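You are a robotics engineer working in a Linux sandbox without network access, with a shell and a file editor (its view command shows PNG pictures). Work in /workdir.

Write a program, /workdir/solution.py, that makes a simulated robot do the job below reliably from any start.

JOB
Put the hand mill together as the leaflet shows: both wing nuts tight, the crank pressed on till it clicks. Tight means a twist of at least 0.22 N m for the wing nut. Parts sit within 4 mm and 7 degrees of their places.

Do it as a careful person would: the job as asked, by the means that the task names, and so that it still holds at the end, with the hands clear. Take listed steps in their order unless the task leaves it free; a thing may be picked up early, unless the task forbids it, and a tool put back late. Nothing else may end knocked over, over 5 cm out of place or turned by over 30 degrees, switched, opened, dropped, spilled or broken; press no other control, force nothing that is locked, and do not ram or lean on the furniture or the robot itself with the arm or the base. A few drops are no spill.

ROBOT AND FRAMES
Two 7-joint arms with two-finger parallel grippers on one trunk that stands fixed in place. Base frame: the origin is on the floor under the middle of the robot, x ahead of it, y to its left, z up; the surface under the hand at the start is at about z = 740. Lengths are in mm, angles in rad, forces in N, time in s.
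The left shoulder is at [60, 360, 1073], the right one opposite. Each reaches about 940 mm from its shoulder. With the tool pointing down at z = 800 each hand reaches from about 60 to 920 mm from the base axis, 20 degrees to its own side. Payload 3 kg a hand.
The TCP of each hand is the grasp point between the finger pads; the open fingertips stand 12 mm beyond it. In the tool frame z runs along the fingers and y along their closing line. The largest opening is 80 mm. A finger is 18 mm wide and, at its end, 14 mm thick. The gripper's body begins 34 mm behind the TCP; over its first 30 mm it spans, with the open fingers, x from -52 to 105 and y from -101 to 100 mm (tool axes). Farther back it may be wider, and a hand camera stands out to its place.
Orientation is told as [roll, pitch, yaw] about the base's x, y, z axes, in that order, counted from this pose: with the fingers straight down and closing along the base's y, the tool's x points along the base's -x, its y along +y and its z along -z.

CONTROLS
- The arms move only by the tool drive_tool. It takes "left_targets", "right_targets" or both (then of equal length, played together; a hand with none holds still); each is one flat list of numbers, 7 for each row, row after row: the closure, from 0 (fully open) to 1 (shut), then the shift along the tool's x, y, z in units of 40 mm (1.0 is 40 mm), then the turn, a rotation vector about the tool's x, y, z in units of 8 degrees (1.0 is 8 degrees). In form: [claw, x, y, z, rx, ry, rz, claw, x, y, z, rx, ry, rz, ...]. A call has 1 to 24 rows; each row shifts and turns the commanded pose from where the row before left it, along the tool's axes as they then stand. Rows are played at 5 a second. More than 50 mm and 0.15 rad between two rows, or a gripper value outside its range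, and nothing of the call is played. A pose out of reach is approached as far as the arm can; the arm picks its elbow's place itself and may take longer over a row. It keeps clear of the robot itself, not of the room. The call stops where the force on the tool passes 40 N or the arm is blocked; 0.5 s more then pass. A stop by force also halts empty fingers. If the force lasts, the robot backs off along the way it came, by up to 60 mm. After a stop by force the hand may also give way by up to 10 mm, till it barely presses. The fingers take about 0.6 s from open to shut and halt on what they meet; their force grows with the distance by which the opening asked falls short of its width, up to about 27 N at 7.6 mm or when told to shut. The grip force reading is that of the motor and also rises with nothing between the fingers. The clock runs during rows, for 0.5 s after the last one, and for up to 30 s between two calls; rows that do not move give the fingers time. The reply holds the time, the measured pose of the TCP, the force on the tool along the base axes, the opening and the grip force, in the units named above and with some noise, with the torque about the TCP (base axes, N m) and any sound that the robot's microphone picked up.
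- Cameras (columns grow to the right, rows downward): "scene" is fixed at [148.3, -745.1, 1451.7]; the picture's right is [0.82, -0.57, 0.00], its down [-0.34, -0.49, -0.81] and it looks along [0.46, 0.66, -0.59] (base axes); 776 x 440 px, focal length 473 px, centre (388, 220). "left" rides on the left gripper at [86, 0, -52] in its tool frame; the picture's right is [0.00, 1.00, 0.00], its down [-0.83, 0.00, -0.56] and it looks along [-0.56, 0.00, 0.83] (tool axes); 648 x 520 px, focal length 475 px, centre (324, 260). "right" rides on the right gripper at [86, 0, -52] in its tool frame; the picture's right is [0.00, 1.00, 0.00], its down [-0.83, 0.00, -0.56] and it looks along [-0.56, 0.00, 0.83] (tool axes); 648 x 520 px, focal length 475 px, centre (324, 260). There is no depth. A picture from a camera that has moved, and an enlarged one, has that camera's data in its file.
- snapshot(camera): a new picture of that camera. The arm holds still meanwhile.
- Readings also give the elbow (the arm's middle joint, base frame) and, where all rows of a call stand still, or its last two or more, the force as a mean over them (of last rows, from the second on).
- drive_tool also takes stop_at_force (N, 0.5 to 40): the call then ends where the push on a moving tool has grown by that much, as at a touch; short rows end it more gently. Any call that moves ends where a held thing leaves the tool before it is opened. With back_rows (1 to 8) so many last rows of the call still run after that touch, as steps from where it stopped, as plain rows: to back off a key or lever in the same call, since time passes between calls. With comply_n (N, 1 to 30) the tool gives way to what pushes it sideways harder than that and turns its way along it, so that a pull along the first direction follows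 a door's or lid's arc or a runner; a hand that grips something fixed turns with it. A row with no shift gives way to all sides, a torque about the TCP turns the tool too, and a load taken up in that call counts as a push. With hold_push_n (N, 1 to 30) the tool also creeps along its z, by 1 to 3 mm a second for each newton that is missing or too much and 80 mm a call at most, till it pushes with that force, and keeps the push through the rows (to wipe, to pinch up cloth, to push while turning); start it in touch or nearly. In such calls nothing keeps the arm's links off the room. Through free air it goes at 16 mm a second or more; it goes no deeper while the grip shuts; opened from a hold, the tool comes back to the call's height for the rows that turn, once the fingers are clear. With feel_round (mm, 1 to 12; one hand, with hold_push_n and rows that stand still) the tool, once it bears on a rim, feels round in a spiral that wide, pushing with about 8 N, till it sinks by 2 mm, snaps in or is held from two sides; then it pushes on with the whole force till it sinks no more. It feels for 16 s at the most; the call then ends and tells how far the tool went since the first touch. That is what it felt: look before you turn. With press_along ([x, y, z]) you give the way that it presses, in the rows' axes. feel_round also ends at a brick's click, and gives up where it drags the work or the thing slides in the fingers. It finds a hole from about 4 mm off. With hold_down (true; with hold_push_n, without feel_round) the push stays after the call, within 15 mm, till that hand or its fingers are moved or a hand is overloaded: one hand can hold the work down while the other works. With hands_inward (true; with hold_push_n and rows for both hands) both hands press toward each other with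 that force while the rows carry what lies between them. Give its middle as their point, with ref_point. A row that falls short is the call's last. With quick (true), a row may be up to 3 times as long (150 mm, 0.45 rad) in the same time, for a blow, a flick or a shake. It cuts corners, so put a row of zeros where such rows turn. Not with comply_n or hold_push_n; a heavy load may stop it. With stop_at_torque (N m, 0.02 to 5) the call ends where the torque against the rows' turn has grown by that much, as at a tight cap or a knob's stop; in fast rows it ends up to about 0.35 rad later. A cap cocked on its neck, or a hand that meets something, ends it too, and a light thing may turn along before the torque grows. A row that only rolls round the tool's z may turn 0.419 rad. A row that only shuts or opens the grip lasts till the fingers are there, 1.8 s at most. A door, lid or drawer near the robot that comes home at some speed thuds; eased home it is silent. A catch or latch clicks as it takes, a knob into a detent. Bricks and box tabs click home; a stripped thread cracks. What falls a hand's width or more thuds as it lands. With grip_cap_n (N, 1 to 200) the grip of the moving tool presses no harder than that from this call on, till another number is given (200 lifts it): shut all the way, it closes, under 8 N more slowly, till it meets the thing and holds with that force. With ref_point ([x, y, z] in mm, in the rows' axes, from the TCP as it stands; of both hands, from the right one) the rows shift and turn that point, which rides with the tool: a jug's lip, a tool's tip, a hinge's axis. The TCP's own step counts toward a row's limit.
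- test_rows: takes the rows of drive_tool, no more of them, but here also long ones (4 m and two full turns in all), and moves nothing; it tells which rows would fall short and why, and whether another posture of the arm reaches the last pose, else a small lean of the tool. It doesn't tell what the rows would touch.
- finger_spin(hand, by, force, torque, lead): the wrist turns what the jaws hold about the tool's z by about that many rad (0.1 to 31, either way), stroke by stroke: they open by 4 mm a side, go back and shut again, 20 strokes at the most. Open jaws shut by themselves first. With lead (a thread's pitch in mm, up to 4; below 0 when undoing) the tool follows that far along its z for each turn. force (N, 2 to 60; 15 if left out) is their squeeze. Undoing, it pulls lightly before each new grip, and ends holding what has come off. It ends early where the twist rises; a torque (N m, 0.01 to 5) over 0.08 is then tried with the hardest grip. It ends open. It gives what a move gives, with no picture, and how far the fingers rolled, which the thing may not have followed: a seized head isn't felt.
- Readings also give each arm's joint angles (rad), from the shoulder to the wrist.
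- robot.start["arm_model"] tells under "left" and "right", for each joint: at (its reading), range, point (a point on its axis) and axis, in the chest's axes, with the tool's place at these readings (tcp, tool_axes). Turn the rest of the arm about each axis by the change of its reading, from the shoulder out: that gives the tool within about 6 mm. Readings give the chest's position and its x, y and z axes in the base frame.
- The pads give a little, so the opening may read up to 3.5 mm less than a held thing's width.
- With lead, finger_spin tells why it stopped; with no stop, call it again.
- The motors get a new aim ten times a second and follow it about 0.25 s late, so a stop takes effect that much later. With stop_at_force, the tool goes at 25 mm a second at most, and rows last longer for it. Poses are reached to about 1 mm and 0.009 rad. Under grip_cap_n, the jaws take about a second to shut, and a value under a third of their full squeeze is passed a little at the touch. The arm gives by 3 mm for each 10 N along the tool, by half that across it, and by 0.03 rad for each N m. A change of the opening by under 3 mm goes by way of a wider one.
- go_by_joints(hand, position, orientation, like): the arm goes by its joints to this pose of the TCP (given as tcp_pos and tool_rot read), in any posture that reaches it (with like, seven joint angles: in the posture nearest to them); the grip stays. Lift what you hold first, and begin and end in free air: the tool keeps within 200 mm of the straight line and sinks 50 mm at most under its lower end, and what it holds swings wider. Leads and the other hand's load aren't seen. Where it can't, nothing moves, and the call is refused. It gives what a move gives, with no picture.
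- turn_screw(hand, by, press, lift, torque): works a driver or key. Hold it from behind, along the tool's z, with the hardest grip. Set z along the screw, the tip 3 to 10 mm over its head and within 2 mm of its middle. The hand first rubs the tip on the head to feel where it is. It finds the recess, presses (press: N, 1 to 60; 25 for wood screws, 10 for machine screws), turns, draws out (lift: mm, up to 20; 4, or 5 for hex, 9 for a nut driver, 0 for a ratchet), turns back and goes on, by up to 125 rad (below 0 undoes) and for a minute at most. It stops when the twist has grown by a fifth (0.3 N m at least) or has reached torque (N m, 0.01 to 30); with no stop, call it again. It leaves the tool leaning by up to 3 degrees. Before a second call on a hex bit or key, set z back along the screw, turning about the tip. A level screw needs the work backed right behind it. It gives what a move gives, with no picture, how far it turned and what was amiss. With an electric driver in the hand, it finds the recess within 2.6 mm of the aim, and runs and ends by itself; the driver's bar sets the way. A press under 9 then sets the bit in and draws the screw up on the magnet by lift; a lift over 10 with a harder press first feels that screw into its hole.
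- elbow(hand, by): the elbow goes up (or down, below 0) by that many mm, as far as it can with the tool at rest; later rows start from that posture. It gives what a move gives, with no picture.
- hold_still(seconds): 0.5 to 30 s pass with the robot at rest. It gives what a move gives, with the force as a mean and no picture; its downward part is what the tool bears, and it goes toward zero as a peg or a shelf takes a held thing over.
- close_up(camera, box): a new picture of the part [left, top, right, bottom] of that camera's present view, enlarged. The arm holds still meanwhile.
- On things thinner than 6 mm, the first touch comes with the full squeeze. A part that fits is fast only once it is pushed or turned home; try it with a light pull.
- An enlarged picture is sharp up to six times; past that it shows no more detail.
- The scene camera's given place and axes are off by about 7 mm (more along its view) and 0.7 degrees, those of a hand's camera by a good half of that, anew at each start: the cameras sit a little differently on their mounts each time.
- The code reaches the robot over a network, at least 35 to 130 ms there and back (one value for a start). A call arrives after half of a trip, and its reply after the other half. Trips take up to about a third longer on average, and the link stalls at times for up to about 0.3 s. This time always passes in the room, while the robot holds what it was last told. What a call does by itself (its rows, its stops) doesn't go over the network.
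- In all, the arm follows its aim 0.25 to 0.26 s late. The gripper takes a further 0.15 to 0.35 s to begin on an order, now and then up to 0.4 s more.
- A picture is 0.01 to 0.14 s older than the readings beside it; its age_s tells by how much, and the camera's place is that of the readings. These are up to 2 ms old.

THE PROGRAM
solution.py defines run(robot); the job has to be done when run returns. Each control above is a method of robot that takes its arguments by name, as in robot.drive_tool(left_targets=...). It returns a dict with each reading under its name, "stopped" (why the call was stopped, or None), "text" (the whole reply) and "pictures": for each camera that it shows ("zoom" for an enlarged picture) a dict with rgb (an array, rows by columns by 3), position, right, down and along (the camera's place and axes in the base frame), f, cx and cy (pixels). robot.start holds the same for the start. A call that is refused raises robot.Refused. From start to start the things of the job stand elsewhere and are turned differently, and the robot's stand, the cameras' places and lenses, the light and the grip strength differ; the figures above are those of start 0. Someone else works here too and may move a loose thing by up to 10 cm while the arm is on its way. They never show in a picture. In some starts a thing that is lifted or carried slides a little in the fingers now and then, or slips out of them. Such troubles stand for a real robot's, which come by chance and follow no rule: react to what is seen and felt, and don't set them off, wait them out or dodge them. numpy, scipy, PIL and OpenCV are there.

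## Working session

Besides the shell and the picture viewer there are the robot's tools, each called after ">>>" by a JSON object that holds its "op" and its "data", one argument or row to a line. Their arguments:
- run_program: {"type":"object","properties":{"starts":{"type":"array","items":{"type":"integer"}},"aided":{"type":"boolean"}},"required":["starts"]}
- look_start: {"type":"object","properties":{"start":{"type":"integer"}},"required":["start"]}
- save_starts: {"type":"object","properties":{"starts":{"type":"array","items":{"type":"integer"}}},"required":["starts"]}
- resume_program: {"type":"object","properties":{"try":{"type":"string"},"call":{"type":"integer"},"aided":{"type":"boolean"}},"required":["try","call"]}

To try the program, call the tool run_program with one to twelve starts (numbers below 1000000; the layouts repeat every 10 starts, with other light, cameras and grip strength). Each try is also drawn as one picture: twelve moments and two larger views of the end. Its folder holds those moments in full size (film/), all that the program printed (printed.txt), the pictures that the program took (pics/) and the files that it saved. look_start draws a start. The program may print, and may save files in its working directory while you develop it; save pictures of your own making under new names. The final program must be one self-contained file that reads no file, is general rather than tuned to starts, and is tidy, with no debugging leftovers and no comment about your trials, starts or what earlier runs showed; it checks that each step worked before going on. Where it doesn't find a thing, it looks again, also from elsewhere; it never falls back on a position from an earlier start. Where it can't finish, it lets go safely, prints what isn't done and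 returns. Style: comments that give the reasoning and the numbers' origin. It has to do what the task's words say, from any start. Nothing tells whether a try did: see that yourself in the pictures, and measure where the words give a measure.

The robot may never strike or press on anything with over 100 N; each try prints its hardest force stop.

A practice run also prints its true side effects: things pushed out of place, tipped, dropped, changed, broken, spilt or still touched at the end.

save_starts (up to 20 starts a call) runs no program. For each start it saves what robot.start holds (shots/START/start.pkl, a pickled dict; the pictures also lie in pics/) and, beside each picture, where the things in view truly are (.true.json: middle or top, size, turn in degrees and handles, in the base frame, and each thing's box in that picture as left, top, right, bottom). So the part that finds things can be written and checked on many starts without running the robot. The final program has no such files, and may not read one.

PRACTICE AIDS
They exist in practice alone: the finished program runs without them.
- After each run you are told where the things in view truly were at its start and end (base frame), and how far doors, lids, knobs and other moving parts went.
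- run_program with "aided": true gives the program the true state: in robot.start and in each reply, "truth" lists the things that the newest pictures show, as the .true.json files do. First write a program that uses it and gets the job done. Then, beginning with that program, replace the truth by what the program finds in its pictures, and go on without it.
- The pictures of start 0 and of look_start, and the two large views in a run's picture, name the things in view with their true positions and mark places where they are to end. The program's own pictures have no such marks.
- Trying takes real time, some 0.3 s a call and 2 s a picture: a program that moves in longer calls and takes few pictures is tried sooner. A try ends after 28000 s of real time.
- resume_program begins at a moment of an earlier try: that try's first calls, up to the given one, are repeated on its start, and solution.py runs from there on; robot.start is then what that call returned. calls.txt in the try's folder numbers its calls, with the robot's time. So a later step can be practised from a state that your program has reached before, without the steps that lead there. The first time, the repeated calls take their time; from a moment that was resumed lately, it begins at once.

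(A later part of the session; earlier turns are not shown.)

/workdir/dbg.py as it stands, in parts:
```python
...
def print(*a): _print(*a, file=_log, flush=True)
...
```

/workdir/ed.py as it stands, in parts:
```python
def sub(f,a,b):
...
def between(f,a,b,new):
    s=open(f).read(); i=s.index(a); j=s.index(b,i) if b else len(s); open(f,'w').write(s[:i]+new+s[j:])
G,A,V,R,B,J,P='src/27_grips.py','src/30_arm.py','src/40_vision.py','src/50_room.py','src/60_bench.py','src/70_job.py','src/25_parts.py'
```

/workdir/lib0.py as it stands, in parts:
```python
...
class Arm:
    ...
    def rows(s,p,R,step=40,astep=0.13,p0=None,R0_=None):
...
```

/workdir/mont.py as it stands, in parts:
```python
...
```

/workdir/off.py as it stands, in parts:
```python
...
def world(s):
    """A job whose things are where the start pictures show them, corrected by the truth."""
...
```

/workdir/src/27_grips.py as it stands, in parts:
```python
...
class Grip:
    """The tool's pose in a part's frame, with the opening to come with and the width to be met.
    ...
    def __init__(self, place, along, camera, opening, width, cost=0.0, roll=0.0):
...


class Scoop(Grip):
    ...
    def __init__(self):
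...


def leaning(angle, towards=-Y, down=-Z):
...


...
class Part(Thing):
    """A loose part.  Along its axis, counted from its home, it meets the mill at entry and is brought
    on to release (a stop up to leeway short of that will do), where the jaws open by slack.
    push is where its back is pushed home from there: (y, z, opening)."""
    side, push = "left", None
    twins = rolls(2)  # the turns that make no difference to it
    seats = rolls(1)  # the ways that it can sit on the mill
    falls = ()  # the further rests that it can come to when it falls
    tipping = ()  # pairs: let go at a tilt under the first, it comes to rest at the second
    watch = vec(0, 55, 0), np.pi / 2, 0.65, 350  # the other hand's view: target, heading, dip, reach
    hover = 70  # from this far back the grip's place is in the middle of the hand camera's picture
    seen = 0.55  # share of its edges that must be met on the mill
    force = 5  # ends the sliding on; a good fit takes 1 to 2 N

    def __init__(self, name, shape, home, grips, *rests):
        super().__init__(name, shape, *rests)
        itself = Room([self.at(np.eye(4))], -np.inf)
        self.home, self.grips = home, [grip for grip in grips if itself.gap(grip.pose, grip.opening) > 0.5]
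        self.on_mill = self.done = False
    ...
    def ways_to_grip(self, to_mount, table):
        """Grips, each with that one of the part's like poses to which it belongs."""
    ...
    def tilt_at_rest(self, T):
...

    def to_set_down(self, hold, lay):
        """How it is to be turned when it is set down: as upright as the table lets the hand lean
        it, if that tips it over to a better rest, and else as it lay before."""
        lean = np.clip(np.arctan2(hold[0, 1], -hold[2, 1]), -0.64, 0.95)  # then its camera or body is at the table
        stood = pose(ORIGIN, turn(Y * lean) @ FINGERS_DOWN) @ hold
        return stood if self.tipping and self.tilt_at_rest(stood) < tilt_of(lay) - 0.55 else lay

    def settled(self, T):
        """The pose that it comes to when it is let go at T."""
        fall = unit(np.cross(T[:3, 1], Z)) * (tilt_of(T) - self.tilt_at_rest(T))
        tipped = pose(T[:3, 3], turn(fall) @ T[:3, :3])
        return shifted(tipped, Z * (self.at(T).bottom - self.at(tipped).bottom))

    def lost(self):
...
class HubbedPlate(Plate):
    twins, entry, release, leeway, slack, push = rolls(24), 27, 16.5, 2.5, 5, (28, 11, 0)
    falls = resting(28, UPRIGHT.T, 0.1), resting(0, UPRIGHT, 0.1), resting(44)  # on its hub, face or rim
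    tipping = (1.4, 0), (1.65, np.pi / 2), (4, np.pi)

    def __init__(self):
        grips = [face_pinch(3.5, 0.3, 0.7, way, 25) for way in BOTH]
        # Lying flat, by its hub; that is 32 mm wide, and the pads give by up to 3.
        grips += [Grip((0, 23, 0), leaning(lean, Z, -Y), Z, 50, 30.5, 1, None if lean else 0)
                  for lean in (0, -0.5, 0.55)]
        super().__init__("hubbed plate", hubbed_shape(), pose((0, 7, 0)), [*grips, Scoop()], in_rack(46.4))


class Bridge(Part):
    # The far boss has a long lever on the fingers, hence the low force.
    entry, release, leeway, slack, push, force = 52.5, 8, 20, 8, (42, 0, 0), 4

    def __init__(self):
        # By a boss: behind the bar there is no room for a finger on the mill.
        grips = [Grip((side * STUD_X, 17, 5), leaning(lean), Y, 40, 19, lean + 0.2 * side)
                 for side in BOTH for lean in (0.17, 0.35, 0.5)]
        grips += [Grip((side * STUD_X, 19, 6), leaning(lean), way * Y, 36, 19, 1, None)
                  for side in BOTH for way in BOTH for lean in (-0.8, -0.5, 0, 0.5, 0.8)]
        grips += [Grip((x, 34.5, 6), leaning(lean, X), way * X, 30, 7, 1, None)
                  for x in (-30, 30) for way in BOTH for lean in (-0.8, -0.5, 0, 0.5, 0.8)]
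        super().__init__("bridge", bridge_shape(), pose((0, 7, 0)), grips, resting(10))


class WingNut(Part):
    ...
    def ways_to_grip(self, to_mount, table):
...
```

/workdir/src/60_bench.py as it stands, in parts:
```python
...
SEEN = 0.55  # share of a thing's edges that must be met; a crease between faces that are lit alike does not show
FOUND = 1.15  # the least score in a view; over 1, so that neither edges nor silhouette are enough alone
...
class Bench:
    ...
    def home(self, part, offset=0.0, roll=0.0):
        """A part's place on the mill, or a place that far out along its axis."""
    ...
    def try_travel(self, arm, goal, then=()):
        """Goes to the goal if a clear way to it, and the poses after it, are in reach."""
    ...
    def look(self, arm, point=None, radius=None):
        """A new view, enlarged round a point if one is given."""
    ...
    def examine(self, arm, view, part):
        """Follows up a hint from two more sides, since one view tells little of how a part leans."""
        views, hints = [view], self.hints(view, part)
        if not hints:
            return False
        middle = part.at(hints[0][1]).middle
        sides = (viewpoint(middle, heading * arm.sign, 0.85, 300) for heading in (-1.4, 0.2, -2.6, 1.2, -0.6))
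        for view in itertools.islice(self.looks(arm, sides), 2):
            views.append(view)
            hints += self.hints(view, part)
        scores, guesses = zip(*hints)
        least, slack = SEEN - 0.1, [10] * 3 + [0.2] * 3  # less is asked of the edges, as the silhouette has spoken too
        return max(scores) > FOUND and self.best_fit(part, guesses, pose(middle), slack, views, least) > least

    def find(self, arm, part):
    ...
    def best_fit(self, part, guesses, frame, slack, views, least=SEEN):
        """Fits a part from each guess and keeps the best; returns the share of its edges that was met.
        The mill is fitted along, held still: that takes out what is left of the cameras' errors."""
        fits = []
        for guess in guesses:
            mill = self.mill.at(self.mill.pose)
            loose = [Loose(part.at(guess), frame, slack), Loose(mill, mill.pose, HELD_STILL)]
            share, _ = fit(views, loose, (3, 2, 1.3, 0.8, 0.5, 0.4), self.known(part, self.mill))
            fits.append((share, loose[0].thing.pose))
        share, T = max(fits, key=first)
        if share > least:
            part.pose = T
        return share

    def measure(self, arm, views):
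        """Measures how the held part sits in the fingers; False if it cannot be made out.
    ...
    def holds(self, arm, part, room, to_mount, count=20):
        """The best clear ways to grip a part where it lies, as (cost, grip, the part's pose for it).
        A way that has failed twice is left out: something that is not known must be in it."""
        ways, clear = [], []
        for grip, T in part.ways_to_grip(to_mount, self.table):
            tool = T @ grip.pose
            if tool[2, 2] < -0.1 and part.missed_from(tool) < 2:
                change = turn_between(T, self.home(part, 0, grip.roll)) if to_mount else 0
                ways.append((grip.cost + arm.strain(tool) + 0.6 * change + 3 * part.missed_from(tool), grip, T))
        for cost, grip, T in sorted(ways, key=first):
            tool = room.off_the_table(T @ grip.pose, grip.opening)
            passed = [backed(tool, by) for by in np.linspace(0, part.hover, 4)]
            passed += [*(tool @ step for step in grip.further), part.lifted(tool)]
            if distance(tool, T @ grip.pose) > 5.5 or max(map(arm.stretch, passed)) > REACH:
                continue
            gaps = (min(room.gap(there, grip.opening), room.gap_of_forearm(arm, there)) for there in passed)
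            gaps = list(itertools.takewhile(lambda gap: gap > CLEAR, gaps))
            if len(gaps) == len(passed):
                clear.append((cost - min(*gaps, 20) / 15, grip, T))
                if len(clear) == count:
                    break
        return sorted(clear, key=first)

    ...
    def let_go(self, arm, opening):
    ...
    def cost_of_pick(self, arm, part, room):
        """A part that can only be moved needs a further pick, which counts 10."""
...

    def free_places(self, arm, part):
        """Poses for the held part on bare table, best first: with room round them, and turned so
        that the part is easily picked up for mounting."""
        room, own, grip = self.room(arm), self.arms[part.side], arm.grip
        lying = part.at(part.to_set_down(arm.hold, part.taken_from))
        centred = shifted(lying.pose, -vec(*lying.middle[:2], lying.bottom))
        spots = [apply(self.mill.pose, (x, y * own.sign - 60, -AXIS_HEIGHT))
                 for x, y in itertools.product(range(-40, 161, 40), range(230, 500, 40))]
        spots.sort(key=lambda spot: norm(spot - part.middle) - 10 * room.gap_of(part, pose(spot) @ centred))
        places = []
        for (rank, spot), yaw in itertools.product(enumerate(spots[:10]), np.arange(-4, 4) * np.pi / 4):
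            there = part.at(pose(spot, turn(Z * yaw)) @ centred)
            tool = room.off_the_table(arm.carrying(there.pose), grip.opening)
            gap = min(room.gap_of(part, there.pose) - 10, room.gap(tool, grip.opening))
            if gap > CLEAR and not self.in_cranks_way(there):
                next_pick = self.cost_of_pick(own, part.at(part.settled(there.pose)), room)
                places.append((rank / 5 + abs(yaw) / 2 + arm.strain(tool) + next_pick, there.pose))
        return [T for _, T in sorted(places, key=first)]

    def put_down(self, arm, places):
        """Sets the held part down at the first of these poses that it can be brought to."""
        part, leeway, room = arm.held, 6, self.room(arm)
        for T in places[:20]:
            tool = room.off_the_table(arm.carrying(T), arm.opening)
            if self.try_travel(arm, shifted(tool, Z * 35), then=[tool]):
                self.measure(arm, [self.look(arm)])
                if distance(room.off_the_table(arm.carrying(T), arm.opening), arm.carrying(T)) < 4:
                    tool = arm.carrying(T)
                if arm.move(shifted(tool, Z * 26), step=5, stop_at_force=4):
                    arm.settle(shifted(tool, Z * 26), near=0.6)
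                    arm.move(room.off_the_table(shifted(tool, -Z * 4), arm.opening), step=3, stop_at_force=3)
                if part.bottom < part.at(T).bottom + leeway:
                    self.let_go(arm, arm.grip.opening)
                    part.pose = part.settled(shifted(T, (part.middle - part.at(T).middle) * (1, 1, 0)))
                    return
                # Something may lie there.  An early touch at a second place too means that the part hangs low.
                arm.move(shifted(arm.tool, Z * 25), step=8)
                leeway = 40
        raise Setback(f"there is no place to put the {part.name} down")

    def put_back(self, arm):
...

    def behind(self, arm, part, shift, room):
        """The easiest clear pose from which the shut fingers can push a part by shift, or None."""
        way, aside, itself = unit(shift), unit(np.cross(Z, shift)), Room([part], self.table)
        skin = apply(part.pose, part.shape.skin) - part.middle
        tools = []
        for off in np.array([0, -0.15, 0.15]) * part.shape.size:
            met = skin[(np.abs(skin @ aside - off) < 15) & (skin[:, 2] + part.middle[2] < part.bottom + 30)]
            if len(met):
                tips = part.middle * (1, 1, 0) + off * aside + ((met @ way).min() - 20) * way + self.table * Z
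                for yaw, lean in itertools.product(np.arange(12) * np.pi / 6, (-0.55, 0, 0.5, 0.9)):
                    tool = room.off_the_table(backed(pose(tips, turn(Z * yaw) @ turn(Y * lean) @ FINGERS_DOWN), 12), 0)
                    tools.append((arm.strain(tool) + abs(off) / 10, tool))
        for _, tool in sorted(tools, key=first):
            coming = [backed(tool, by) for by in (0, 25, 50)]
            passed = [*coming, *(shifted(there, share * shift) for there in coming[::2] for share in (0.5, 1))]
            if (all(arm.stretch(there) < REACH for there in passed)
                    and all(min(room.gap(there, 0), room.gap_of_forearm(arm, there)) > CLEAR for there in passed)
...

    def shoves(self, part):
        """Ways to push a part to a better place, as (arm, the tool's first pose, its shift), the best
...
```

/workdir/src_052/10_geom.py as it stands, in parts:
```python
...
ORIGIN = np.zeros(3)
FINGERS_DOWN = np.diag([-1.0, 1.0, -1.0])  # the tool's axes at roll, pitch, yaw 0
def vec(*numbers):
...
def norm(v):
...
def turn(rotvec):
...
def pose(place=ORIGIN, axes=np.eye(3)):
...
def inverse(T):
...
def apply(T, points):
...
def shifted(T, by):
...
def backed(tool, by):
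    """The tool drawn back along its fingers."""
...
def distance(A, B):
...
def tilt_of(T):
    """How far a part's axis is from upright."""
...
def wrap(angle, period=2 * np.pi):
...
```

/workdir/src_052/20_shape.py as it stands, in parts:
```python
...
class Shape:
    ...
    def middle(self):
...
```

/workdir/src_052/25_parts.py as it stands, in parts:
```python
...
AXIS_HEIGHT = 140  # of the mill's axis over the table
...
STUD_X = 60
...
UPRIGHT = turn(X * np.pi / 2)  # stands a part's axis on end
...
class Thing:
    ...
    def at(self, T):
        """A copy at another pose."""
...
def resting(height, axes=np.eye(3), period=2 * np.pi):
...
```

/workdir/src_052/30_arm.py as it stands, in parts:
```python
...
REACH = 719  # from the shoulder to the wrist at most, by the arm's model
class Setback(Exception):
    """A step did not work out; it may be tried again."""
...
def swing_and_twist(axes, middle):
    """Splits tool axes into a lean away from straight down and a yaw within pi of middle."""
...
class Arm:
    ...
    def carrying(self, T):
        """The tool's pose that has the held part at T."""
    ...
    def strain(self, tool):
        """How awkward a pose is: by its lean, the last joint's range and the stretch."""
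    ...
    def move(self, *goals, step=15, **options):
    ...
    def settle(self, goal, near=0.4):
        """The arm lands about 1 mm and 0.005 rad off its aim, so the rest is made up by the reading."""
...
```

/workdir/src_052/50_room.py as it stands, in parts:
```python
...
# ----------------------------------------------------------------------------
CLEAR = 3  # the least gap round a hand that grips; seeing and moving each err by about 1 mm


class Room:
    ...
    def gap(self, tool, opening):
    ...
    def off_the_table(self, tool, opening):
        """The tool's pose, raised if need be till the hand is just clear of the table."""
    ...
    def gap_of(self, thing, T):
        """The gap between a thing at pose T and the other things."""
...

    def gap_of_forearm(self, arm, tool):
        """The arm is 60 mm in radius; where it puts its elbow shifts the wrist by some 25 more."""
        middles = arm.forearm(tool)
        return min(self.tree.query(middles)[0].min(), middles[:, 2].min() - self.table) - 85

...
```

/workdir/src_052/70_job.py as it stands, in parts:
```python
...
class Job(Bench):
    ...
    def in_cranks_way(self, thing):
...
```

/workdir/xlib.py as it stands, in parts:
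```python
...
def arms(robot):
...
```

```bash
cd /workdir; for s in 82 83 89; do echo "=== $s"; grep -n -A60 'LET SLIP hubbed' runs/054_start$s/log.txt | grep -v 'False s0\.\| held ' | cut -c1-175 | awk '/UNRECOVERED/{print; exit} {print}' | tail -42; done
```

```text
=== 82
82:[ 499 #334] LET SLIP hubbed plate [773.0, 189.1, 965.6]
83-[ 508 #335] LOST hubbed plate [758.1 198.4 961.5] [([796.0, 258.0, 760.0], 144, 77.0)]
84-dev: dev drop
85-[ 523 #345] examine hubbed plate False s1.50 e0.40  [39, 40, 41]
86-[ 538 #354] examine hubbed plate True s1.38 e0.65  [649.2  21.5 756.8] tilt 1  err[-146.8 -236.5   -3.2] tilt144 [42, 43, 44]
87-[ 538 #354] pick hubbed plate False 80.0 
88-[ 542 #356] pick hubbed plate False 80.0 
89-[ 545 #358] pick hubbed plate False 80.2 
90-[ 569 #365]    touch left left [ 0.5 -2.7 -5.6] F [-0.6  0.4  0.7] w 0.0
91-[ 569 #365] LOST hubbed plate [648.7  24.2 756.8] [([796.0, 258.0, 760.0], 144, 77.0)]
92-[ 571 #366] shove hubbed plate True
93-Trying again: the hubbed plate had to be pushed.
94-[ 590 #376] examine hubbed plate True s1.42 e0.56  [648.8  17.9 733.6] tilt 178  err[-147.2 -240.1  -26.4] tilt144 [45, 46, 47]
95-[ 590 #376] pick hubbed plate False 79.9 
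96-[ 595 #378] pick hubbed plate False 79.9 
97-[ 599 #380] pick hubbed plate False 80.2 
98-[ 599 #380] shove hubbed plate False
99-[ 599 #380] LOST hubbed plate [648.8  17.9 733.6] [([796.0, 258.0, 760.0], 144, 77.0)]
100-Trying again: the hubbed plate cannot be got at.
101-[ 628 #394] examine hubbed plate True s1.43 e0.58  [648.4  17.7 734. ] tilt 178  err[-147.6 -240.3  -26. ] tilt144 [48, 49, 50]
102-[ 628 #394] pick hubbed plate False 79.9 
103-[ 634 #396] pick hubbed plate False 79.9 
104-[ 638 #398] pick hubbed plate False 80.2 
105-[ 638 #398] shove hubbed plate False
106-[ 638 #398] LOST hubbed plate [648.4  17.7 734. ] [([796.0, 258.0, 760.0], 144, 77.0)]
107-[ 638 #398] #### UNRECOVERED the hubbed plate cannot be got at
=== 83
64:[ 414 #310] LET SLIP hubbed plate [898.3, 341.7, 940.7]
65-[ 422 #311] LOST hubbed plate [883.2 352.4 937. ] [([909.0, 354.0, 786.0], 93, 90.0)]
66-dev: dev drop
67-[ 435 #321] examine hubbed plate True s1.54 e0.76  [909.2 353.8 785.6] tilt 93  err[ 0.2 -0.2 -0.4] tilt93 [36, 37, 38]
68-[ 441 #325] saw hubbed plate [909.  353.5 785.6] s1.69  err[-0.  -0.5 -0.4] tilt93 39
69-[ 457 #337] pick hubbed plate True 7.3 0
70-[ 457 #337] #### hubbed plate in mounting grip after 34 s
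71:[ 457 #340] LET SLIP hubbed plate [883.8, 348.5, 897.5]
72-[ 465 #341] LOST hubbed plate [867.6 357.3 896.7] [([886.0, 414.0, 754.0], 180, 86.0)]
73-dev: dev drop
74-[ 476 #351] examine hubbed plate True s1.70 e0.80  [886.2 413.8 754.4] tilt 180  err[ 0.2 -0.2  0.4] tilt180 [40, 41, 42]
75-[ 476 #351] pick hubbed plate False 80.2 
76-      reach: left hand would fall short: (row 20: joint 2, 7 at its end (1 is at the shoulder); short by 12.0 mm and 0.244 
77-[ 486 #363] pick hubbed plate False 45.8 
78-[ 497 #370] saw wing nut [792.7 375.6 750.5] s1.70  err[-1.3 -0.4 -0.5] tilt0 43
80-[ 509 #380] pick wing nut True 13.9 0
83-[ 520 #387]    touch left left [-0.4  0.7 -0.7] F [-0.7  0.7  0.7] w 13.9
84-[ 523 #389] put down
85-Trying again: the wing nut lay too close to the hubbed plate.
86-[ 523 #389] pick hubbed plate False 29.9 
87-      reach: left hand would fall short: (row 8: joint 1, 3, 7 at its end (1 is at the shoulder); short by 4.0 mm and 0.035
88-[ 525 #401] pick hubbed plate False 46.4 
89-[ 533 #404] pick hubbed plate False 80.1 
90-[ 533 #404] shove hubbed plate False
91-[ 533 #404] LOST hubbed plate [886.2 413.8 754.4] [([886.0, 414.0, 754.0], 180, 86.0)]
92-Trying again: the hubbed plate cannot be got at.
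93-[ 548 #418] examine hubbed plate True s1.71 e0.78  [886.2 413.9 754.3] tilt 180  err[ 0.2 -0.1  0.3] tilt180 [46, 47, 48]
94-[ 548 #418] pick hubbed plate False 80.1 
95-      reach: left hand would fall short: (row 19: joint 2, 7 at its end (1 is at the shoulder); short by 5.0 mm and 0.087 r
96-[ 554 #430] pick hubbed plate False 46.2 
97-[ 559 #432] pick hubbed plate False 80.1 
98-[ 559 #432] shove hubbed plate False
99-[ 559 #432] LOST hubbed plate [886.2 413.9 754.3] [([886.0, 414.0, 754.0], 180, 86.0)]
100-[ 559 #432] #### UNRECOVERED the hubbed plate cannot be got at
=== 89
84-Trying again: the fingers did not get hold of the hubbed plate.
85-[ 537 #399] examine hubbed plate True s1.61 e0.79  [647.2 203.  753.5] tilt 180  err[-0.8  0.  -0.5] tilt180 [45, 46, 47]
86-[ 537 #399] pick hubbed plate False 79.7 
87-[ 547 #405] saw hubbed plate [647.5 203.6 753.7] s1.64  err[-0.5  0.6 -0.3] tilt180 48
88-[ 553 #411]    touch left left [-13.1 -12.3 -17.5] F [ 0.2 -0.3  0.1] w 45.7
89-[ 555 #413] LOST hubbed plate [647.5 203.6 753.7] [([648.0, 203.0, 754.0], 180, 91.0)]
90-Trying again: the fingers did not get hold of the hubbed plate.
91-[ 577 #427] examine hubbed plate True s1.60 e0.79  [647.2 203.  753.7] tilt 180  err[-0.8 -0.  -0.3] tilt180 [49, 50, 51]
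92-[ 577 #427] pick hubbed plate False 79.9 
93-[ 587 #433] saw hubbed plate [647.5 203.7 753.5] s1.68  err[-0.5  0.7 -0.5] tilt180 52
94-[ 594 #440]    touch left left [  1.3 -19.8 -17.8] F [ 0.  -1.   1.4] w 45.8
95-[ 596 #442] LOST hubbed plate [647.5 203.7 753.5] [([648.0, 203.0, 754.0], 180, 91.0)]
96-Trying again: the fingers did not get hold of the hubbed plate.
97-[ 615 #452] examine hubbed plate True s1.61 e0.80  [647.3 202.9 753.6] tilt 180  err[-0.7 -0.1 -0.4] tilt180 [53, 54, 55]
98-[ 615 #452] pick hubbed plate False 79.6 
99-[ 631 #459] saw hubbed plate [647.2 204.3 753.5] s1.66  err[-0.8  1.3 -0.5] tilt180 56
100-[ 635 #462]    touch left left [ 10.7 -13.5 -16.2] F [ 1.1 -1.4  2.2] w 45.7
101-[ 638 #464] LOST hubbed plate [647.2 204.3 753.5] [([648.0, 203.0, 754.0], 180, 91.0)]
102-Trying again: the fingers did not get hold of the hubbed plate.
103-[ 663 #479] examine hubbed plate True s1.62 e0.80  [647.1 203.  753.8] tilt 180  err[-0.9  0.  -0.2] tilt180 [57, 58, 59]
104-[ 663 #479] pick hubbed plate False 79.6 
105-      reach: left hand would fall short: (row 16: joint 2, 7 at its end (1 is at the shoulder); short by 11.0 mm and 0.262 
106-[ 674 #488] saw hubbed plate [647.6 203.7 753.8] s1.63  err[-0.4  0.7 -0.2] tilt180 60
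107-[ 678 #491]    touch left left [ -5.6 -16.9 -18. ] F [ 0.4 -0.7  2.5] w 45.9
108-[ 680 #493] LOST hubbed plate [647.6 203.7 753.8] [([648.0, 203.0, 754.0], 180, 91.0)]
109-Trying again: the fingers did not get hold of the hubbed plate.
110-[ 698 #503] examine hubbed plate True s1.62 e0.79  [647.2 203.1 753.6] tilt 180  err[-0.8  0.1 -0.4] tilt180 [61, 62, 63]
111-[ 698 #503] pick hubbed plate False 79.5 
112-      reach: left hand would fall short: (row 15: joint 2, 7 at its end (1 is at the shoulder); short by 4.0 mm and 0.07 ra
113-[ 716 #515] saw hubbed plate [646.9 203.4 753.4] s1.62  err[-1.1  0.4 -0.6] tilt180 64
114-[ 722 #520]    touch left left [ 13.8 -12.9 -18.1] F [ 1.  -0.1  1.5] w 45.7
115-[ 724 #522] LOST hubbed plate [646.9 203.4 753.4] [([648.0, 203.0, 754.0], 180, 91.0)]
116-Trying again: the fingers did not get hold of the hubbed plate.
117-[ 750 #537] examine hubbed plate True s1.63 e0.78  [647.2 203.1 753.7] tilt 180  err[-0.8  0.1 -0.3] tilt180 [65, 66, 67]
118-[ 750 #537] pick hubbed plate False 79.8 
119-[ 761 #543] saw hubbed plate [647.5 204.  753.6] s1.67  err[-0.5  1.  -0.4] tilt180 68
120-[ 764 #546]    touch left left [  1.  -18.2 -18.2] F [ 0.  -0.4  0.7] w 45.7
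121-[ 767 #548] LOST hubbed plate [647.5 204.  753.6] [([648.0, 203.0, 754.0], 180, 91.0)]
122-Trying again: the fingers did not get hold of the hubbed plate.
123-[ 786 #558] examine hubbed plate True s1.62 e0.79  [647.3 203.  753.7] tilt 180  err[-0.7  0.  -0.3] tilt180 [69, 70, 71]
124-[ 786 #558] pick hubbed plate False 79.7 
125-[ 799 #565] saw hubbed plate [646.8 203.4 753.7] s1.63  err[-1.2  0.4 -0.3] tilt180 72
```

```bash
cd /workdir; grep -n -A40 'LET SLIP eared' runs/054_start82/log.txt | grep -v 'False s0\.\| held ' | cut -c1-175 | awk '/UNRECOVERED/{print; exit} {print}' | tail -32; grep survey runs/054_start8[239]/log.txt; cat t27.py; cat t26.py | head -40
```

```text
42-[ 301 #217] LOST eared plate [647.6  72.6 917.9] [([665.0, 17.0, 756.0], 16, -108.0)]
43-dev: dev drop
44-[ 316 #227] examine eared plate True s1.45 e0.73  [665.1  16.8 755.5] tilt 16  err[ 0.1 -0.2 -0.5] tilt16 [23, 24, 25]
45-[ 316 #227] pick eared plate False 80.1 
46-[ 325 #229] pick eared plate False 80.1 
47-[ 334 #236] saw bridge [746.5  61.3 749.8] s1.42  err[ 0.5 -2.7 -0.2] tilt90 26
48-[ 350 #248] pick bridge True 19.2 4
51-[ 366 #259]    touch left left [-0.7 -0.1 -1.5] F [-0.4 -0.4 -2.1] w 19.2
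52-[ 368 #261] put down
53-Trying again: the bridge lay too close to the eared plate.
54-[ 368 #261] pick eared plate False 40.1 
55-[ 369 #263] pick eared plate False 40.1 
56-[ 376 #269] no wing nut s0.43 29
57-[ 376 #269] LOST wing nut [593.9 107.8 750.6] [([727.0, 210.0, 751.0], 0, 11.0), ([530.0, 65.0, 751.0], 0, -95.0)]
58-[ 392 #279] examine wing nut True s1.71 e0.75  [529.6  64.6 750.3] tilt 2  err[-0.4 -0.4 -0.7] tilt0 [30, 31, 32]
59-[ 406 #284] saw wing nut [528.3  66.  750.2] s1.62  err[-1.7  1.  -0.8] tilt0 33
60-[ 418 #292] pick wing nut True 25.8 1
63-[ 421 #295] LOST wing nut [528.7  67.9 750.9] [([727.0, 210.0, 751.0], 0, 11.0), ([530.0, 68.0, 751.0], 0, -95.0)]
64-Trying again: the wing nut slipped out of the fingers.
65-[ 434 #301] pick eared plate False 0.2 
66-[ 435 #303] pick eared plate False 0.2 
67-[ 436 #305] pick eared plate False 80.2 
68-[ 436 #305] shove eared plate False
69-[ 436 #305] LOST eared plate [665.1  16.8 755.5] [([648.0, 18.0, 743.0], 0, -97.0)]
70-Trying again: the eared plate cannot be got at.
71-[ 462 #315] examine eared plate True s1.56 e0.77  [648.   17.2 743.2] tilt 0  err[ 0.  -0.8  0.2] tilt0 [35, 36, 37]
72-[ 462 #315] pick eared plate False 80.0 
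73-[ 467 #317] pick eared plate False 80.0 
74-[ 472 #319] pick eared plate False 80.2 
75-[ 472 #319] shove eared plate False
76-[ 472 #319] LOST eared plate [648.   17.2 743.2] [([648.0, 18.0, 743.0], 0, -97.0)]
77-[ 472 #319] #### UNRECOVERED the eared plate cannot be got at
runs/054_start82/log.txt:[  77 #59] survey leaflet [1079   25  873]; block [ 843 -412  750]; rack [910 311 752]; auger [612 302 758]; eared plate [911 278 787]; hubbed plate [910 353 786]; bridge [747  62 750]; wing nut [594 108 751]; wing nut [718 132 750]; crank [ 590 -308  753]; hopper [ 811 -252  783]
runs/054_start83/log.txt:[  68 #52] survey leaflet [1016   -9  873]; block [ 840 -412  750]; rack [909 312 752]; auger [570 292 759]; eared plate [910 278 788]; hubbed plate [910 352 786]; bridge [745 164 750]; wing nut [681  85 751]; wing nut [794 375 751]; crank [ 694 -398  753]; hopper [ 735 -199  783]
runs/054_start89/log.txt:[  64 #54] survey leaflet [1068  102  873]; block [ 841 -310  750]; rack [911 413 752]; auger [590 399 758]; eared plate [912 379 787]; hubbed plate [909 453 786]; bridge [633 251 750]; wing nut [646 120 750]; wing nut [821 315 750]; crank [ 609 -294  752]; hopper [ 723 -116  782]
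exec(open('off.py').read())
j=world(1)
for q in j.parts[:3]: q.pose=j.home(q); q.on_mill=q.done=True
j.parts[4].pose=pose((610,78,740),UPRIGHT); j.parts[5].pose=pose((782,204,740),UPRIGHT)
p=j.parts[3]; arm=j.arms['left']
for c,yaw in (((734.5,-91.5,750),73),((805,-101,750),68)):
 for flip in (0,np.pi):
  p.pose=pose(c,turn(Z*(np.radians(yaw)+flip)))@pose(-p.shape.middle)
  room=j.room(arm,p); rows=[]
  for g,T in p.ways_to_grip(False,740):
    if (T@g.pose)[2,2]>-0.1: continue
    tool=room.off_the_table(T@g.pose,g.opening)
    P=[backed(tool,b) for b in np.linspace(0,70,4)]
    a=min(room.gap(t,g.opening) for t in P); b=min(room.gap_of_forearm(arm,t) for t in P); s=REACH-max(map(arm.stretch,P)); up=5.5-distance(tool,T@g.pose)
    l,y=swing_and_twist(tool[:3,:3],arm.easy_yaw)
    rows.append((min(a-3,b-3,s,up*3),p.grips.index(g),tool[:3,3].round(),(-tool[:3,2]*100).round(),'yaw %.1f hand %.1f fore %.1f stretch %.1f up %.1f'%(y,a,b,s,up)))
  print(c,flip)
  for r in sorted(rows,key=lambda r:-r[0])[:7]: print('  ',*r[1:])
exec(open('off.py').read())
j=world(1)
for q in j.parts[:3]: q.pose=j.home(q); q.on_mill=q.done=True
j.parts[4].pose=pose((610,78,740),UPRIGHT); j.parts[5].pose=pose((782,204,740),UPRIGHT)
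p=j.parts[3]; print(j.mill.pose[:3,3])
own=j.arms['left']; oth=j.arms['right']
for flip in (0,np.pi):
  p.pose=pose((734.5,-91.5,750),turn(Z*(np.radians(73-90)+flip)))@pose(-p.shape.middle)
  room=Room(j.known(p),j.table)
  for arm,tool,shift in j.shoves(p)[:12]:
    th=p.at(shifted(p.pose,shift-8*unit(shift)))
    print(flip,arm.side,shift.round(),'%.1f'%j.cost_of_pick(own,th,room),'%.1f'%j.cost_of_pick(oth,th,room))
  print('map own/other')
  for y in range(20,-201,-20):
    print(y,' '.join('%2.0f/%2.0f'%tuple(j.cost_of_pick(a,p.at(shifted(p.pose,vec(x-734.5,y+91.5,0))),room) for a in (own,oth)) for x in range(735,860,15)))
```

```bash
cd /workdir; cat > t31.py <<'E'
exec(open('off.py').read())
j=world(2)
for q in j.parts[:1]: q.pose=j.home(q); q.on_mill=q.done=True
j.parts[3].pose=shifted(j.parts[3].pose,vec(0,380,0)); j.parts[4].pose=pose((530,468,740),UPRIGHT); j.parts[5].pose=pose((727,210,740),UPRIGHT)
p=j.parts[1]; arm=j.arms['left']; print(j.mill.pose[:3,3])
for yaw in (-97,-7,40):
  p.pose=pose((648,18,743.5),turn(Z*np.radians(yaw))@UPRIGHT)
  room=j.room(arm,p); rows=[]
  for g,T in p.ways_to_grip(False,740):
    if (T@g.pose)[2,2]>-0.1: continue
    tool=room.off_the_table(T@g.pose,g.opening)
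    P=[backed(tool,b) for b in np.linspace(0,70,4)]
    a=min(room.gap(t,g.opening) for t in P); b=min(room.gap_of_forearm(arm,t) for t in P); s=REACH-max(map(arm.stretch,P)); up=5.5-distance(tool,T@g.pose)
    l,y=swing_and_twist(tool[:3,:3],arm.easy_yaw)
    rows.append((min(a-3,b-3,s,up*3),p.grips.index(g),tool[:3,3].round(),(-tool[:3,2]*100).round(),'cam %.2f yaw %.1f hand %.1f fore %.1f stretch %.1f up %.1f'%(tool[2,0],y,a,b,s,up)))
  print(yaw,len(p.grips),len(j.shoves(p)))
  for r in sorted(rows,key=lambda r:-r[0])[:6]: print('  ',*r[1:])
for y in (18,30,45,60,80):
  print(y,[ ''.join('.x#'[int(j.cost_of_pick(arm,p.at(pose((x,y,743.5),turn(Z*a)@UPRIGHT)),j.room(arm,p))//10)] for a in np.arange(6)*np.pi/6) for x in (570,600,630,650,670,700,730)])
E
python3 t31.py
```

```text
[650. -30. 880.]
-97 30 0
   10 [617.  22. 754.] [  0.  -0. 100.] cam 0.00 yaw 1.4 hand 0.0 fore 13.7 stretch 144.3 up 5.5
   11 [679.  14. 756.] [ 5. 43. 90.] cam -0.43 yaw -1.7 hand 0.0 fore 6.7 stretch 110.0 up 3.4
   13 [617.  22. 756.] [ 6. 48. 88.] cam 0.48 yaw 1.4 hand 0.0 fore 31.4 stretch 169.6 up 3.2
   14 [622.  36. 754.] [  0.  -0. 100.] cam 0.00 yaw 0.9 hand 0.0 fore 17.4 stretch 146.8 up 5.5
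   15 [622.  36. 756.] [-25. -35.  90.] cam -0.43 yaw 0.9 hand 0.0 fore 20.5 stretch 146.2 up 3.4
   15 [674.  -0. 756.] [25. 35. 90.] cam -0.43 yaw -2.2 hand 0.0 fore 8.5 stretch 69.7 up 3.4
-7 30 1
   10 [652.  49. 754.] [  0.   0. 100.] cam -0.00 yaw -0.1 hand 0.0 fore 7.3 stretch 127.6 up 5.5
   11 [652.  49. 756.] [-43.   5.  90.] cam -0.43 yaw -0.1 hand 0.0 fore 39.1 stretch 188.2 up 3.4
   13 [644. -13. 756.] [-48.   6.  88.] cam 0.48 yaw -3.3 hand 0.0 fore 18.8 stretch 166.7 up 3.2
   14 [630.  -8. 754.] [  0.   0. 100.] cam 0.00 yaw -3.8 hand 0.0 fore 0.2 stretch 118.3 up 5.5
   14 [666.  44. 754.] [  0.   0. 100.] cam -0.00 yaw -0.6 hand 0.0 fore 0.4 stretch 112.5 up 5.5
   15 [666.  44. 756.] [-35.  25.  90.] cam -0.43 yaw -0.6 hand 0.0 fore 23.6 stretch 176.6 up 3.4
40 30 2
   10 [628.  42. 754.] [ -0.   0. 100.] cam -0.00 yaw 0.7 hand 0.0 fore 18.0 stretch 145.0 up 5.5
   11 [628.  42. 756.] [-33. -28.  90.] cam -0.43 yaw 0.7 hand 0.0 fore 24.1 stretch 164.7 up 3.4
   13 [628.  42. 756.] [37. 31. 88.] cam 0.48 yaw 0.7 hand 0.0 fore 32.4 stretch 93.1 up 3.2
   14 [642.  49. 754.] [ -0.   0. 100.] cam -0.00 yaw 0.2 hand 0.0 fore 13.1 stretch 136.1 up 5.5
   15 [642.  49. 756.] [-43.  -9.  90.] cam -0.43 yaw 0.2 hand 0.0 fore 34.3 stretch 186.2 up 3.4
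   17 [654. -13. 756.] [-47.  -9.  88.] cam 0.48 yaw -2.9 hand 0.0 fore 7.1 stretch 146.7 up 3.2
18 ['xxxxxx', '######', '######', '######', '######', '######', '#xxxx#']
30 ['xxxxxx', '#xxxxx', '#xxxxx', '#xxxxx', '######', 'xxxx#x', 'xxxxxx']
45 ['xxxxxx', 'xxxxxx', '#xxxxx', '#xxxxx', 'xxxxxx', 'xxxxxx', 'xxxxxx']
60 ['xxxxxx', 'xxxxxx', 'xxxxxx', '#xxxxx', 'xxxxxx', 'xxxxxx', 'xxxxxx']
80 ['......', 'xxx...', '.x....', '......', '..xxxx', 'xxxxxx', 'xxxxxx']
```

```bash
cd /workdir; cat ed.py; cat > e10.py <<'E'
from ed import *
PG='src/27_grips.py'
sub(R,'''    def gap_of_forearm(self, arm, tool):
        """The arm is 60 mm in radius; where it puts its elbow shifts the wrist by some 25 more."""
        middles = arm.forearm(tool)
''','''    def gap_of_forearm(self, arm, *tools):
        """The arm is 60 mm in radius; where it puts its elbow shifts the wrist by some 25 more."""
        middles = np.vstack([arm.forearm(tool) for tool in tools])
''')
between(B,'    def free_places(self','    def behind(self','''    def free_places(self, arm, part):
        """Poses for the held part on bare table, best first: with room round them and round the
        forearm, and turned so that the part is easily picked up for mounting."""
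        room, own, grip = self.room(arm), self.arms[part.side], arm.grip
        lying = part.at(part.to_set_down(arm.hold, part.taken_from))
        centred = shifted(lying.pose, -vec(*lying.middle[:2], lying.bottom))
        grid = [*itertools.product(range(-40, 161, 40), range(230, 500, 40))]
        if arm is not own:  # both hands reach behind the mill
            grid += itertools.product(range(120, 241, 40), range(-10, 230, 40))
        spots = [apply(self.mill.pose, (x, y * own.sign - 60, -AXIS_HEIGHT)) for x, y in grid]
        spots.sort(key=lambda spot: norm(spot - part.middle) - 10 * room.gap_of(part, pose(spot) @ centred))
        places = []
        for (rank, spot), yaw in itertools.product(enumerate(spots), np.arange(-4, 4) * np.pi / 4):
            if rank >= 10 and len(places) >= 30:
                break
            there = part.at(pose(spot, turn(Z * yaw)) @ centred)
            tool = room.off_the_table(arm.carrying(there.pose), grip.opening)
            passed = tool, backed(tool, 50)
            forearm = room.gap_of_forearm(arm, *passed)
            gap = min(room.gap_of(part, there.pose) - 10, forearm, *(room.gap(T, grip.opening) for T in passed))
            if gap > CLEAR and max(map(arm.stretch, passed)) < REACH and not self.in_cranks_way(there):
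                next_pick = self.cost_of_pick(own, part.at(part.settled(there.pose)), room)
                cramped = max(ROOMY - forearm, 0) / 15
                places.append((rank / 5 + abs(yaw) / 2 + arm.strain(tool) + cramped + next_pick, there.pose))
        return [T for _, T in sorted(places, key=first)[:20]]

    def put_down(self, arm, places):
        """Sets the held part down at the first of these poses that it can be brought to, or else where it lay."""
        part, leeway, room = arm.held, 6, self.room(arm)
        for T in [*places, part.taken_from]:
            tool = room.off_the_table(arm.carrying(T), arm.opening)
            if self.try_travel(arm, shifted(tool, Z * 35), then=[tool]):
                self.measure(arm, [self.look(arm)])
                better = arm.carrying(T)
                forearm, now = (room.gap_of_forearm(arm, there, backed(there, 50)) for there in (better, tool))
                if distance(room.off_the_table(better, arm.opening), better) < 4 and forearm > min(now, ROOMY) - 10:
                    tool = better
                if arm.move(shifted(tool, Z * 26), step=5, stop_at_force=4):
                    arm.settle(shifted(tool, Z * 26), near=0.6)
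                    arm.move(room.off_the_table(shifted(tool, -Z * 4), arm.opening), step=3, stop_at_force=3)
                if part.bottom < part.at(T).bottom + leeway:
                    self.let_go(arm, arm.grip.opening)
                    part.pose = part.settled(shifted(T, (part.middle - part.at(T).middle) * (1, 1, 0)))
                    return
                # Something may lie there.  An early touch at a second place too means that the part hangs low.
                arm.move(shifted(arm.tool, Z * 25), step=8)
                leeway = 40
        raise Setback(f"there is no place to put the {part.name} down")

    def put_back(self, arm):
        if arm.held:
            part = arm.held
            self.put_down(arm, [part.taken_from] * (part.last_seen is None) + self.free_places(arm, part))

''')
sub(R,'''CLEAR = 3  # the least gap round a hand that grips; seeing and moving each err by about 1 mm
''','''CLEAR = 3  # the least gap round a hand that grips; seeing and moving each err by about 1 mm
ROOMY = 60  # the gap wished for round the forearm; when it is nearly in line with the fingers, the wrist may swing
''')
sub(B,'''            fits.append((share, loose[0].thing.pose))
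''','''            sunk = max(self.table - 2 - loose[0].thing.bottom, 0)  # the table's top tells against such a fit
            fits.append((share - 0.02 * sunk, loose[0].thing.pose))
''')
sub(B,'''        scores, guesses = zip(*hints)
        least, slack = SEEN - 0.1, [10] * 3 + [0.2] * 3  # less is asked of the edges, as the silhouette has spoken too
        return max(scores) > FOUND and self.best_fit(part, guesses, pose(middle), slack, views, least) > least
''','''        guesses = [shifted(T, Z * max(self.table - part.at(T).bottom, 0)) for _, T in hints]
        least, slack = SEEN - 0.1, [10] * 3 + [0.2] * 3  # less is asked of the edges, as the silhouette has spoken too
        return max(map(first, hints)) > FOUND and self.best_fit(part, guesses, pose(middle), slack, views, least) > least
''')
sub(B,'''            if distance(tool, T @ grip.pose) > 5.5 or max(map(arm.stretch, passed)) > REACH:
                continue
''','''            if distance(tool, T @ grip.pose) > 5.5 or max(map(arm.stretch, passed)) > REACH:
                continue
            if grip.further and room.gap_of(part, tool @ grip.further[-1] @ inverse(grip.final)) < CLEAR:
                continue
''')
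between(PG,'    def to_set_down(self','    def settled(self','''    def to_set_down(self, hold, lay):
        """How it is to be turned when it is set down: as near to its handy tilt as the table lets
        the hand lean it, if that tips it over to a better rest, and else as it lay before."""
        def amiss(tilt):
            return abs(tilt - self.handy_tilt)

        leans = wrap(np.arctan2(hold[0, 1], -hold[2, 1]) + self.handy_tilt * vec(*BOTH))
        leans = np.clip(leans, -0.64, 0.95)  # then its camera or body is at the table
        stood = min((pose(ORIGIN, turn(Y * lean) @ FINGERS_DOWN) @ hold for lean in leans),
                    key=lambda T: amiss(tilt_of(T)))
        return stood if self.tipping and amiss(self.tilt_at_rest(stood)) < amiss(tilt_of(lay)) - 0.55 else lay

''')
sub(PG,'''    tipping = ()  # pairs: let go at a tilt under the first, it comes to rest at the second
''','''    tipping = ()  # pairs: let go at a tilt under the first, it comes to rest at the second
    handy_tilt = 0  # of the rest from which it is best picked up for mounting
''')
sub(PG,'''    falls = resting(28, UPRIGHT.T, 0.1), resting(0, UPRIGHT, 0.1), resting(44)  # on its hub, face or rim
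''','''    # On its hub, face or rim, or on the edges of both hub and rim.
    falls = resting(28, UPRIGHT.T, 0.1), resting(0, UPRIGHT, 0.1), resting(44), resting(32, turn(-X * 0.927))
''')
sub(PG,'''                  for lean in (0, -0.5, 0.55)]
        super().__init__("hubbed''','''                  for lean in (0, -0.5, 0.55)]
        grips.append(Grip((0, 19.5, 9), -Z, -Y, 46, 30.5, 1, None))  # under its raised side
        super().__init__("hubbed''')
sub(PG,'''    entry, release, leeway, slack, push, force = 52.5, 8, 20, 8, (42, 0, 0), 4
''','''    entry, release, leeway, slack, push, force = 52.5, 8, 20, 8, (42, 0, 0), 4
    falls = resting(0, UPRIGHT, np.pi), resting(42, UPRIGHT.T, np.pi)  # on its bosses or its bar
    tipping, handy_tilt = ((0.6, 0), (2.5, np.pi / 2), (4, np.pi)), np.pi / 2
''')
sub(PG,'''        super().__init__("bridge",''','''        # Standing, by the bar's edges or by a boss's free end.
        grips += [Grip((0, 39, 0), leaning(lean, -X, -Y), -X, 36, 18, 1, None if lean else 0)
                  for lean in (0, -0.5, 0.55)]
        grips += [Grip((side * STUD_X, 10, 0), leaning(lean, Z, Y), Z, 36, 19, 1, None)
                  for side in BOTH for lean in (0, -0.4, 0.5)]
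        super().__init__("bridge",''')
E
python3 e10.py; sh mk.sh; awk 'length>120' src/*.py; sed -n 1,30p t24.py; ls t2[0-3].py t28.py; cat t28.py
```

```text
def sub(f,a,b):
    s=open(f).read(); assert s.count(a)==1,(f,a,s.count(a)); open(f,'w').write(s.replace(a,b))
def between(f,a,b,new):
    s=open(f).read(); i=s.index(a); j=s.index(b,i) if b else len(s); open(f,'w').write(s[:i]+new+s[j:])
G,A,V,R,B,J,P='src/27_grips.py','src/30_arm.py','src/40_vision.py','src/50_room.py','src/60_bench.py','src/70_job.py','src/25_parts.py'
        return max(map(first, hints)) > FOUND and self.best_fit(part, guesses, pose(middle), slack, views, least) > least
exec(open('off.py').read())
from multiprocessing import Pool
def setup(s,k):
    j=world(s)
    for q in j.parts[:k]: q.pose=j.home(q,0,np.pi/2*isinstance(q,Crank)); q.on_mill=q.done=True
    return j,j.parts[k]
def one(a):
    s,k,r,n,mode=a; rng=np.random.default_rng(n)
    j,p=setup(s,k); rests=(*p.rests,*p.falls)
    arm=j.arms[p.side]; room=j.room(arm,p); rest,per=rests[r]; m0=p.middle; T0=p.pose
    for _ in range(400):
        if mode=='moved':
            a=rng.uniform(0,7); T=pose(m0+rng.uniform(50,100)*vec(np.cos(a),np.sin(a),0),turn(Z*rng.uniform(-.4,.4)))@shifted(T0,-m0)
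        else:
            c=(j.home(p,p.entry+10)@pose(p.shape.middle))[:3,3]
            c=c[:2]+rng.normal(0,35,2) if mode=='mill' else m0[:2]+(c[:2]-m0[:2])*rng.uniform(0,1)+rng.normal(0,30,2)
            yaw=rng.uniform(0,7) if k!=3 and k!=0 else rng.normal(0,.35)
            T=pose((*c,740),turn(Z*yaw))@shifted(rest,-apply(rest,p.shape.middle)*(1,1,0))
        if room.gap_of(p,T)>4 and apply(T,p.shape.skin)[:,0].min()>j.mill.pose[0,3]-135: break
    p.pose=T; xy=p.middle-j.mill.pose[:3,3]
    def ok(a,m,*b): return [(c,g) for c,g,T in j.holds(a,p,j.room(a,p,*b),m) if abs(swing_and_twist((T@g.pose)[:3,:3],a.easy_yaw)[1]-a.easy_yaw)<2.7]
    if ok(arm,True): return 'direct',xy
    for a in (arm,j.other(arm)):
        if ok(a,False): return ('own' if a is arm else 'other'),xy
    for q in j.parts[max(k+1,3):]: q.pose=None
    if ok(arm,False) or ok(j.other(arm),False): return 'neighbour',xy
    for rep in (1,2,3):
        t0=time.time(); S=j.shoves(p)
        if not S: return 'none',xy
        p.pose=shifted(p.pose,S[0][2]-8*unit(S[0][2]))
t20.py
t21.py
t22.py
t23.py
t28.py
exec(open('solution.py').read())
import json
from PIL import Image
out=[]
for n in ('882','885','888','894'):
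    d=json.load(open(f'runs/052_start125/pics/{n}_left.json')); d['rgb']=np.array(Image.open(f'runs/052_start125/pics/{n}_left.png').convert('RGB'))
    v=View(d,Camera(d),[])
    rack=Thing('r',Shape('wood').box((-53,-18,-47),(56,84,-25))).at(pose((910,228,787.4)))
    im=d['rgb'][:,:,::-1].copy()
    for u,w in v.edge_points(rack,[])[1]: cv2.circle(im,(int(u),int(w)),1,(0,255,0),-1)
    out.append(im)
    print(n,(v.pose@inverse(CAMERA))[:3].round(2))
cv2.imwrite('m.jpg',np.vstack([np.hstack(out[:2]),np.hstack(out[2:])]))
```

```bash
cd /workdir; python3 - <<'E'
from ed import *
sub(B,'''        least, slack = SEEN - 0.1, [10] * 3 + [0.2] * 3  # less is asked of the edges, as the silhouette has spoken too
        return max(map(first, hints)) > FOUND and self.best_fit(part, guesses, pose(middle), slack, views, least) > least
''','''        if max(map(first, hints)) < FOUND:
            return False
        least = SEEN - 0.1  # less is asked of the edges, as the silhouette has spoken too
        return self.best_fit(part, guesses, pose(middle), [10] * 3 + [0.2] * 3, views, least) > least
''')
E
sed -n 30,60p t24.py; grep ' mill ' runs/054_start8[029]/log.txt | cut -c1-220; for s in 80 82 89; do grep -c snapshot runs/054_start$s/calls.txt; done; grep snapshot runs/054_start82/calls.txt | awk '$1>336 && $1<352 || $1>1328 && $1<1345' | tr '\n' ';'; ls runs/054_start82/pics | grep png | tr '\n' ' ' | cut -c1-1500
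```

```text
        p.pose=shifted(p.pose,S[0][2]-8*unit(S[0][2]))
        if ok(arm,False) or ok(j.other(arm),False): return 'shove%d'%rep,xy
    return 'stuck',xy
if __name__=='__main__':
    import collections
    cases=eval(sys.argv[1]); N=int(sys.argv[2])
    with Pool(2) as P:
        for mode,k,r in cases:
            t0=time.time(); R=P.map(one,[(n%10,k,r,n+100*r,mode) for n in range(N)])
            print(mode,k,r,dict(collections.Counter(x[0] for x in R)),'none:',[np.round(x[1][:2]).astype(int).tolist() for x in R if x[0] in ('none','stuck')][:10],'%.0fs'%(time.time()-t0),flush=True)
runs/054_start80/log.txt:[   0 #0] saw mill [ 651.  -154.8  834.6] s1.64  1
runs/054_start80/log.txt:[  47 #39] mill [ 649.7 -130.7  880.2] [1.1 0.2 3.5] e0.81 [array([-1.8,  2.5,  1.1, -3.3,  3.5, -0.8]), array([-1.4,  0.8, -3.9,  1.5, -1.4,  4.6])]
runs/054_start82/log.txt:[   0 #0] saw mill [653.  -56.7 835. ] s1.59  1
runs/054_start82/log.txt:[  52 #40] mill [649.8 -30.6 880.1] [ 0.2 -0.8  3.8] e0.80 [array([-1.1, -0.2,  3.8, -6.6, 11.6,  4. ]), array([-1.1, -2. , -5.3, -0.5,  1. ,  6.2])]
runs/054_start89/log.txt:[   0 #0] saw mill [647.7  42.1 832.9] s1.62  1
runs/054_start89/log.txt:[  47 #41] mill [649.6  69.6 880.1] [1.9 0.7 2.5] e0.82 [array([-1.7,  4.3,  0.9,  2.5,  1.8, -2.1]), array([ 0.4,  1.2, -4.3, -6.1,  2.3,  0.1])]
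64
289
253
339 511.4 s snapshot;342 517.7 s snapshot;345 523.0 s snapshot;348 529.6 s snapshot;351 532.7 s snapshot;1331 1966.3 s snapshot;1334 1970.5 s snapshot;1337 1975.1 s snapshot;1341 1985.2 s snapshot;000_left.png 000_right.png 000_scene.png 006_right.png 009_right.png 013_right.png 016_right.png 019_right.png 027_left.png 030_left.png 034_left.png 037_left.png 053_right.png 057_right.png 063_left.png 066_left.png 070_left.png 077_left.png 090_left.png 097_left.png 1000_left.png 1004_left.png 1007_left.png 1011_left.png 1014_left.png 1017_left.png 101_left.png 1020_left.png 1023_left.png 1026_left.png 1029_left.png 1032_left.png 1036_left.png 1042_left.png 1046_left.png 1049_left.png 1052_left.png 1055_left.png 1058_left.png 105_left.png 1061_left.png 1065_left.png 1082_left.png 1086_left.png 1089_left.png 1092_left.png 1095_left.png 1098_left.png 1101_left.png 1104_left.png 1107_left.png 110_left.png 1113_left.png 1122_left.png 1125_left.png 1128_left.png 1131_left.png 1135_left.png 1138_left.png 1141_left.png 1145_left.png 1148_left.png 1152_left.png 1155_left.png 1158_left.png 1161_left.png 1164_left.png 1167_left.png 1170_left.png 1173_left.png 1176_left.png 1183_left.png 1187_left.png 1190_left.png 1193_left.png 1196_left.png 1199_left.png 1202_left.png 1205_left.png 1208_left.png 1211_left.png 1215_left.png 1218_left.png 1221_left.png 1224_left.png 1227_left.png 1230_left.png 1233_left.png 1237_left.png 1240_left.png 1243_left.png 1246_left.png 1249_left.png 1252_left.png 1255_left.png 1258_left.png 1261_left.png 1267_right.png 1270_right.png 1273_right.png 1276_right.png 1279_right.png 1282_right.png 1290_left.png 1301_left.png 1304_left.png 1324_left.png 1331_left.
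```

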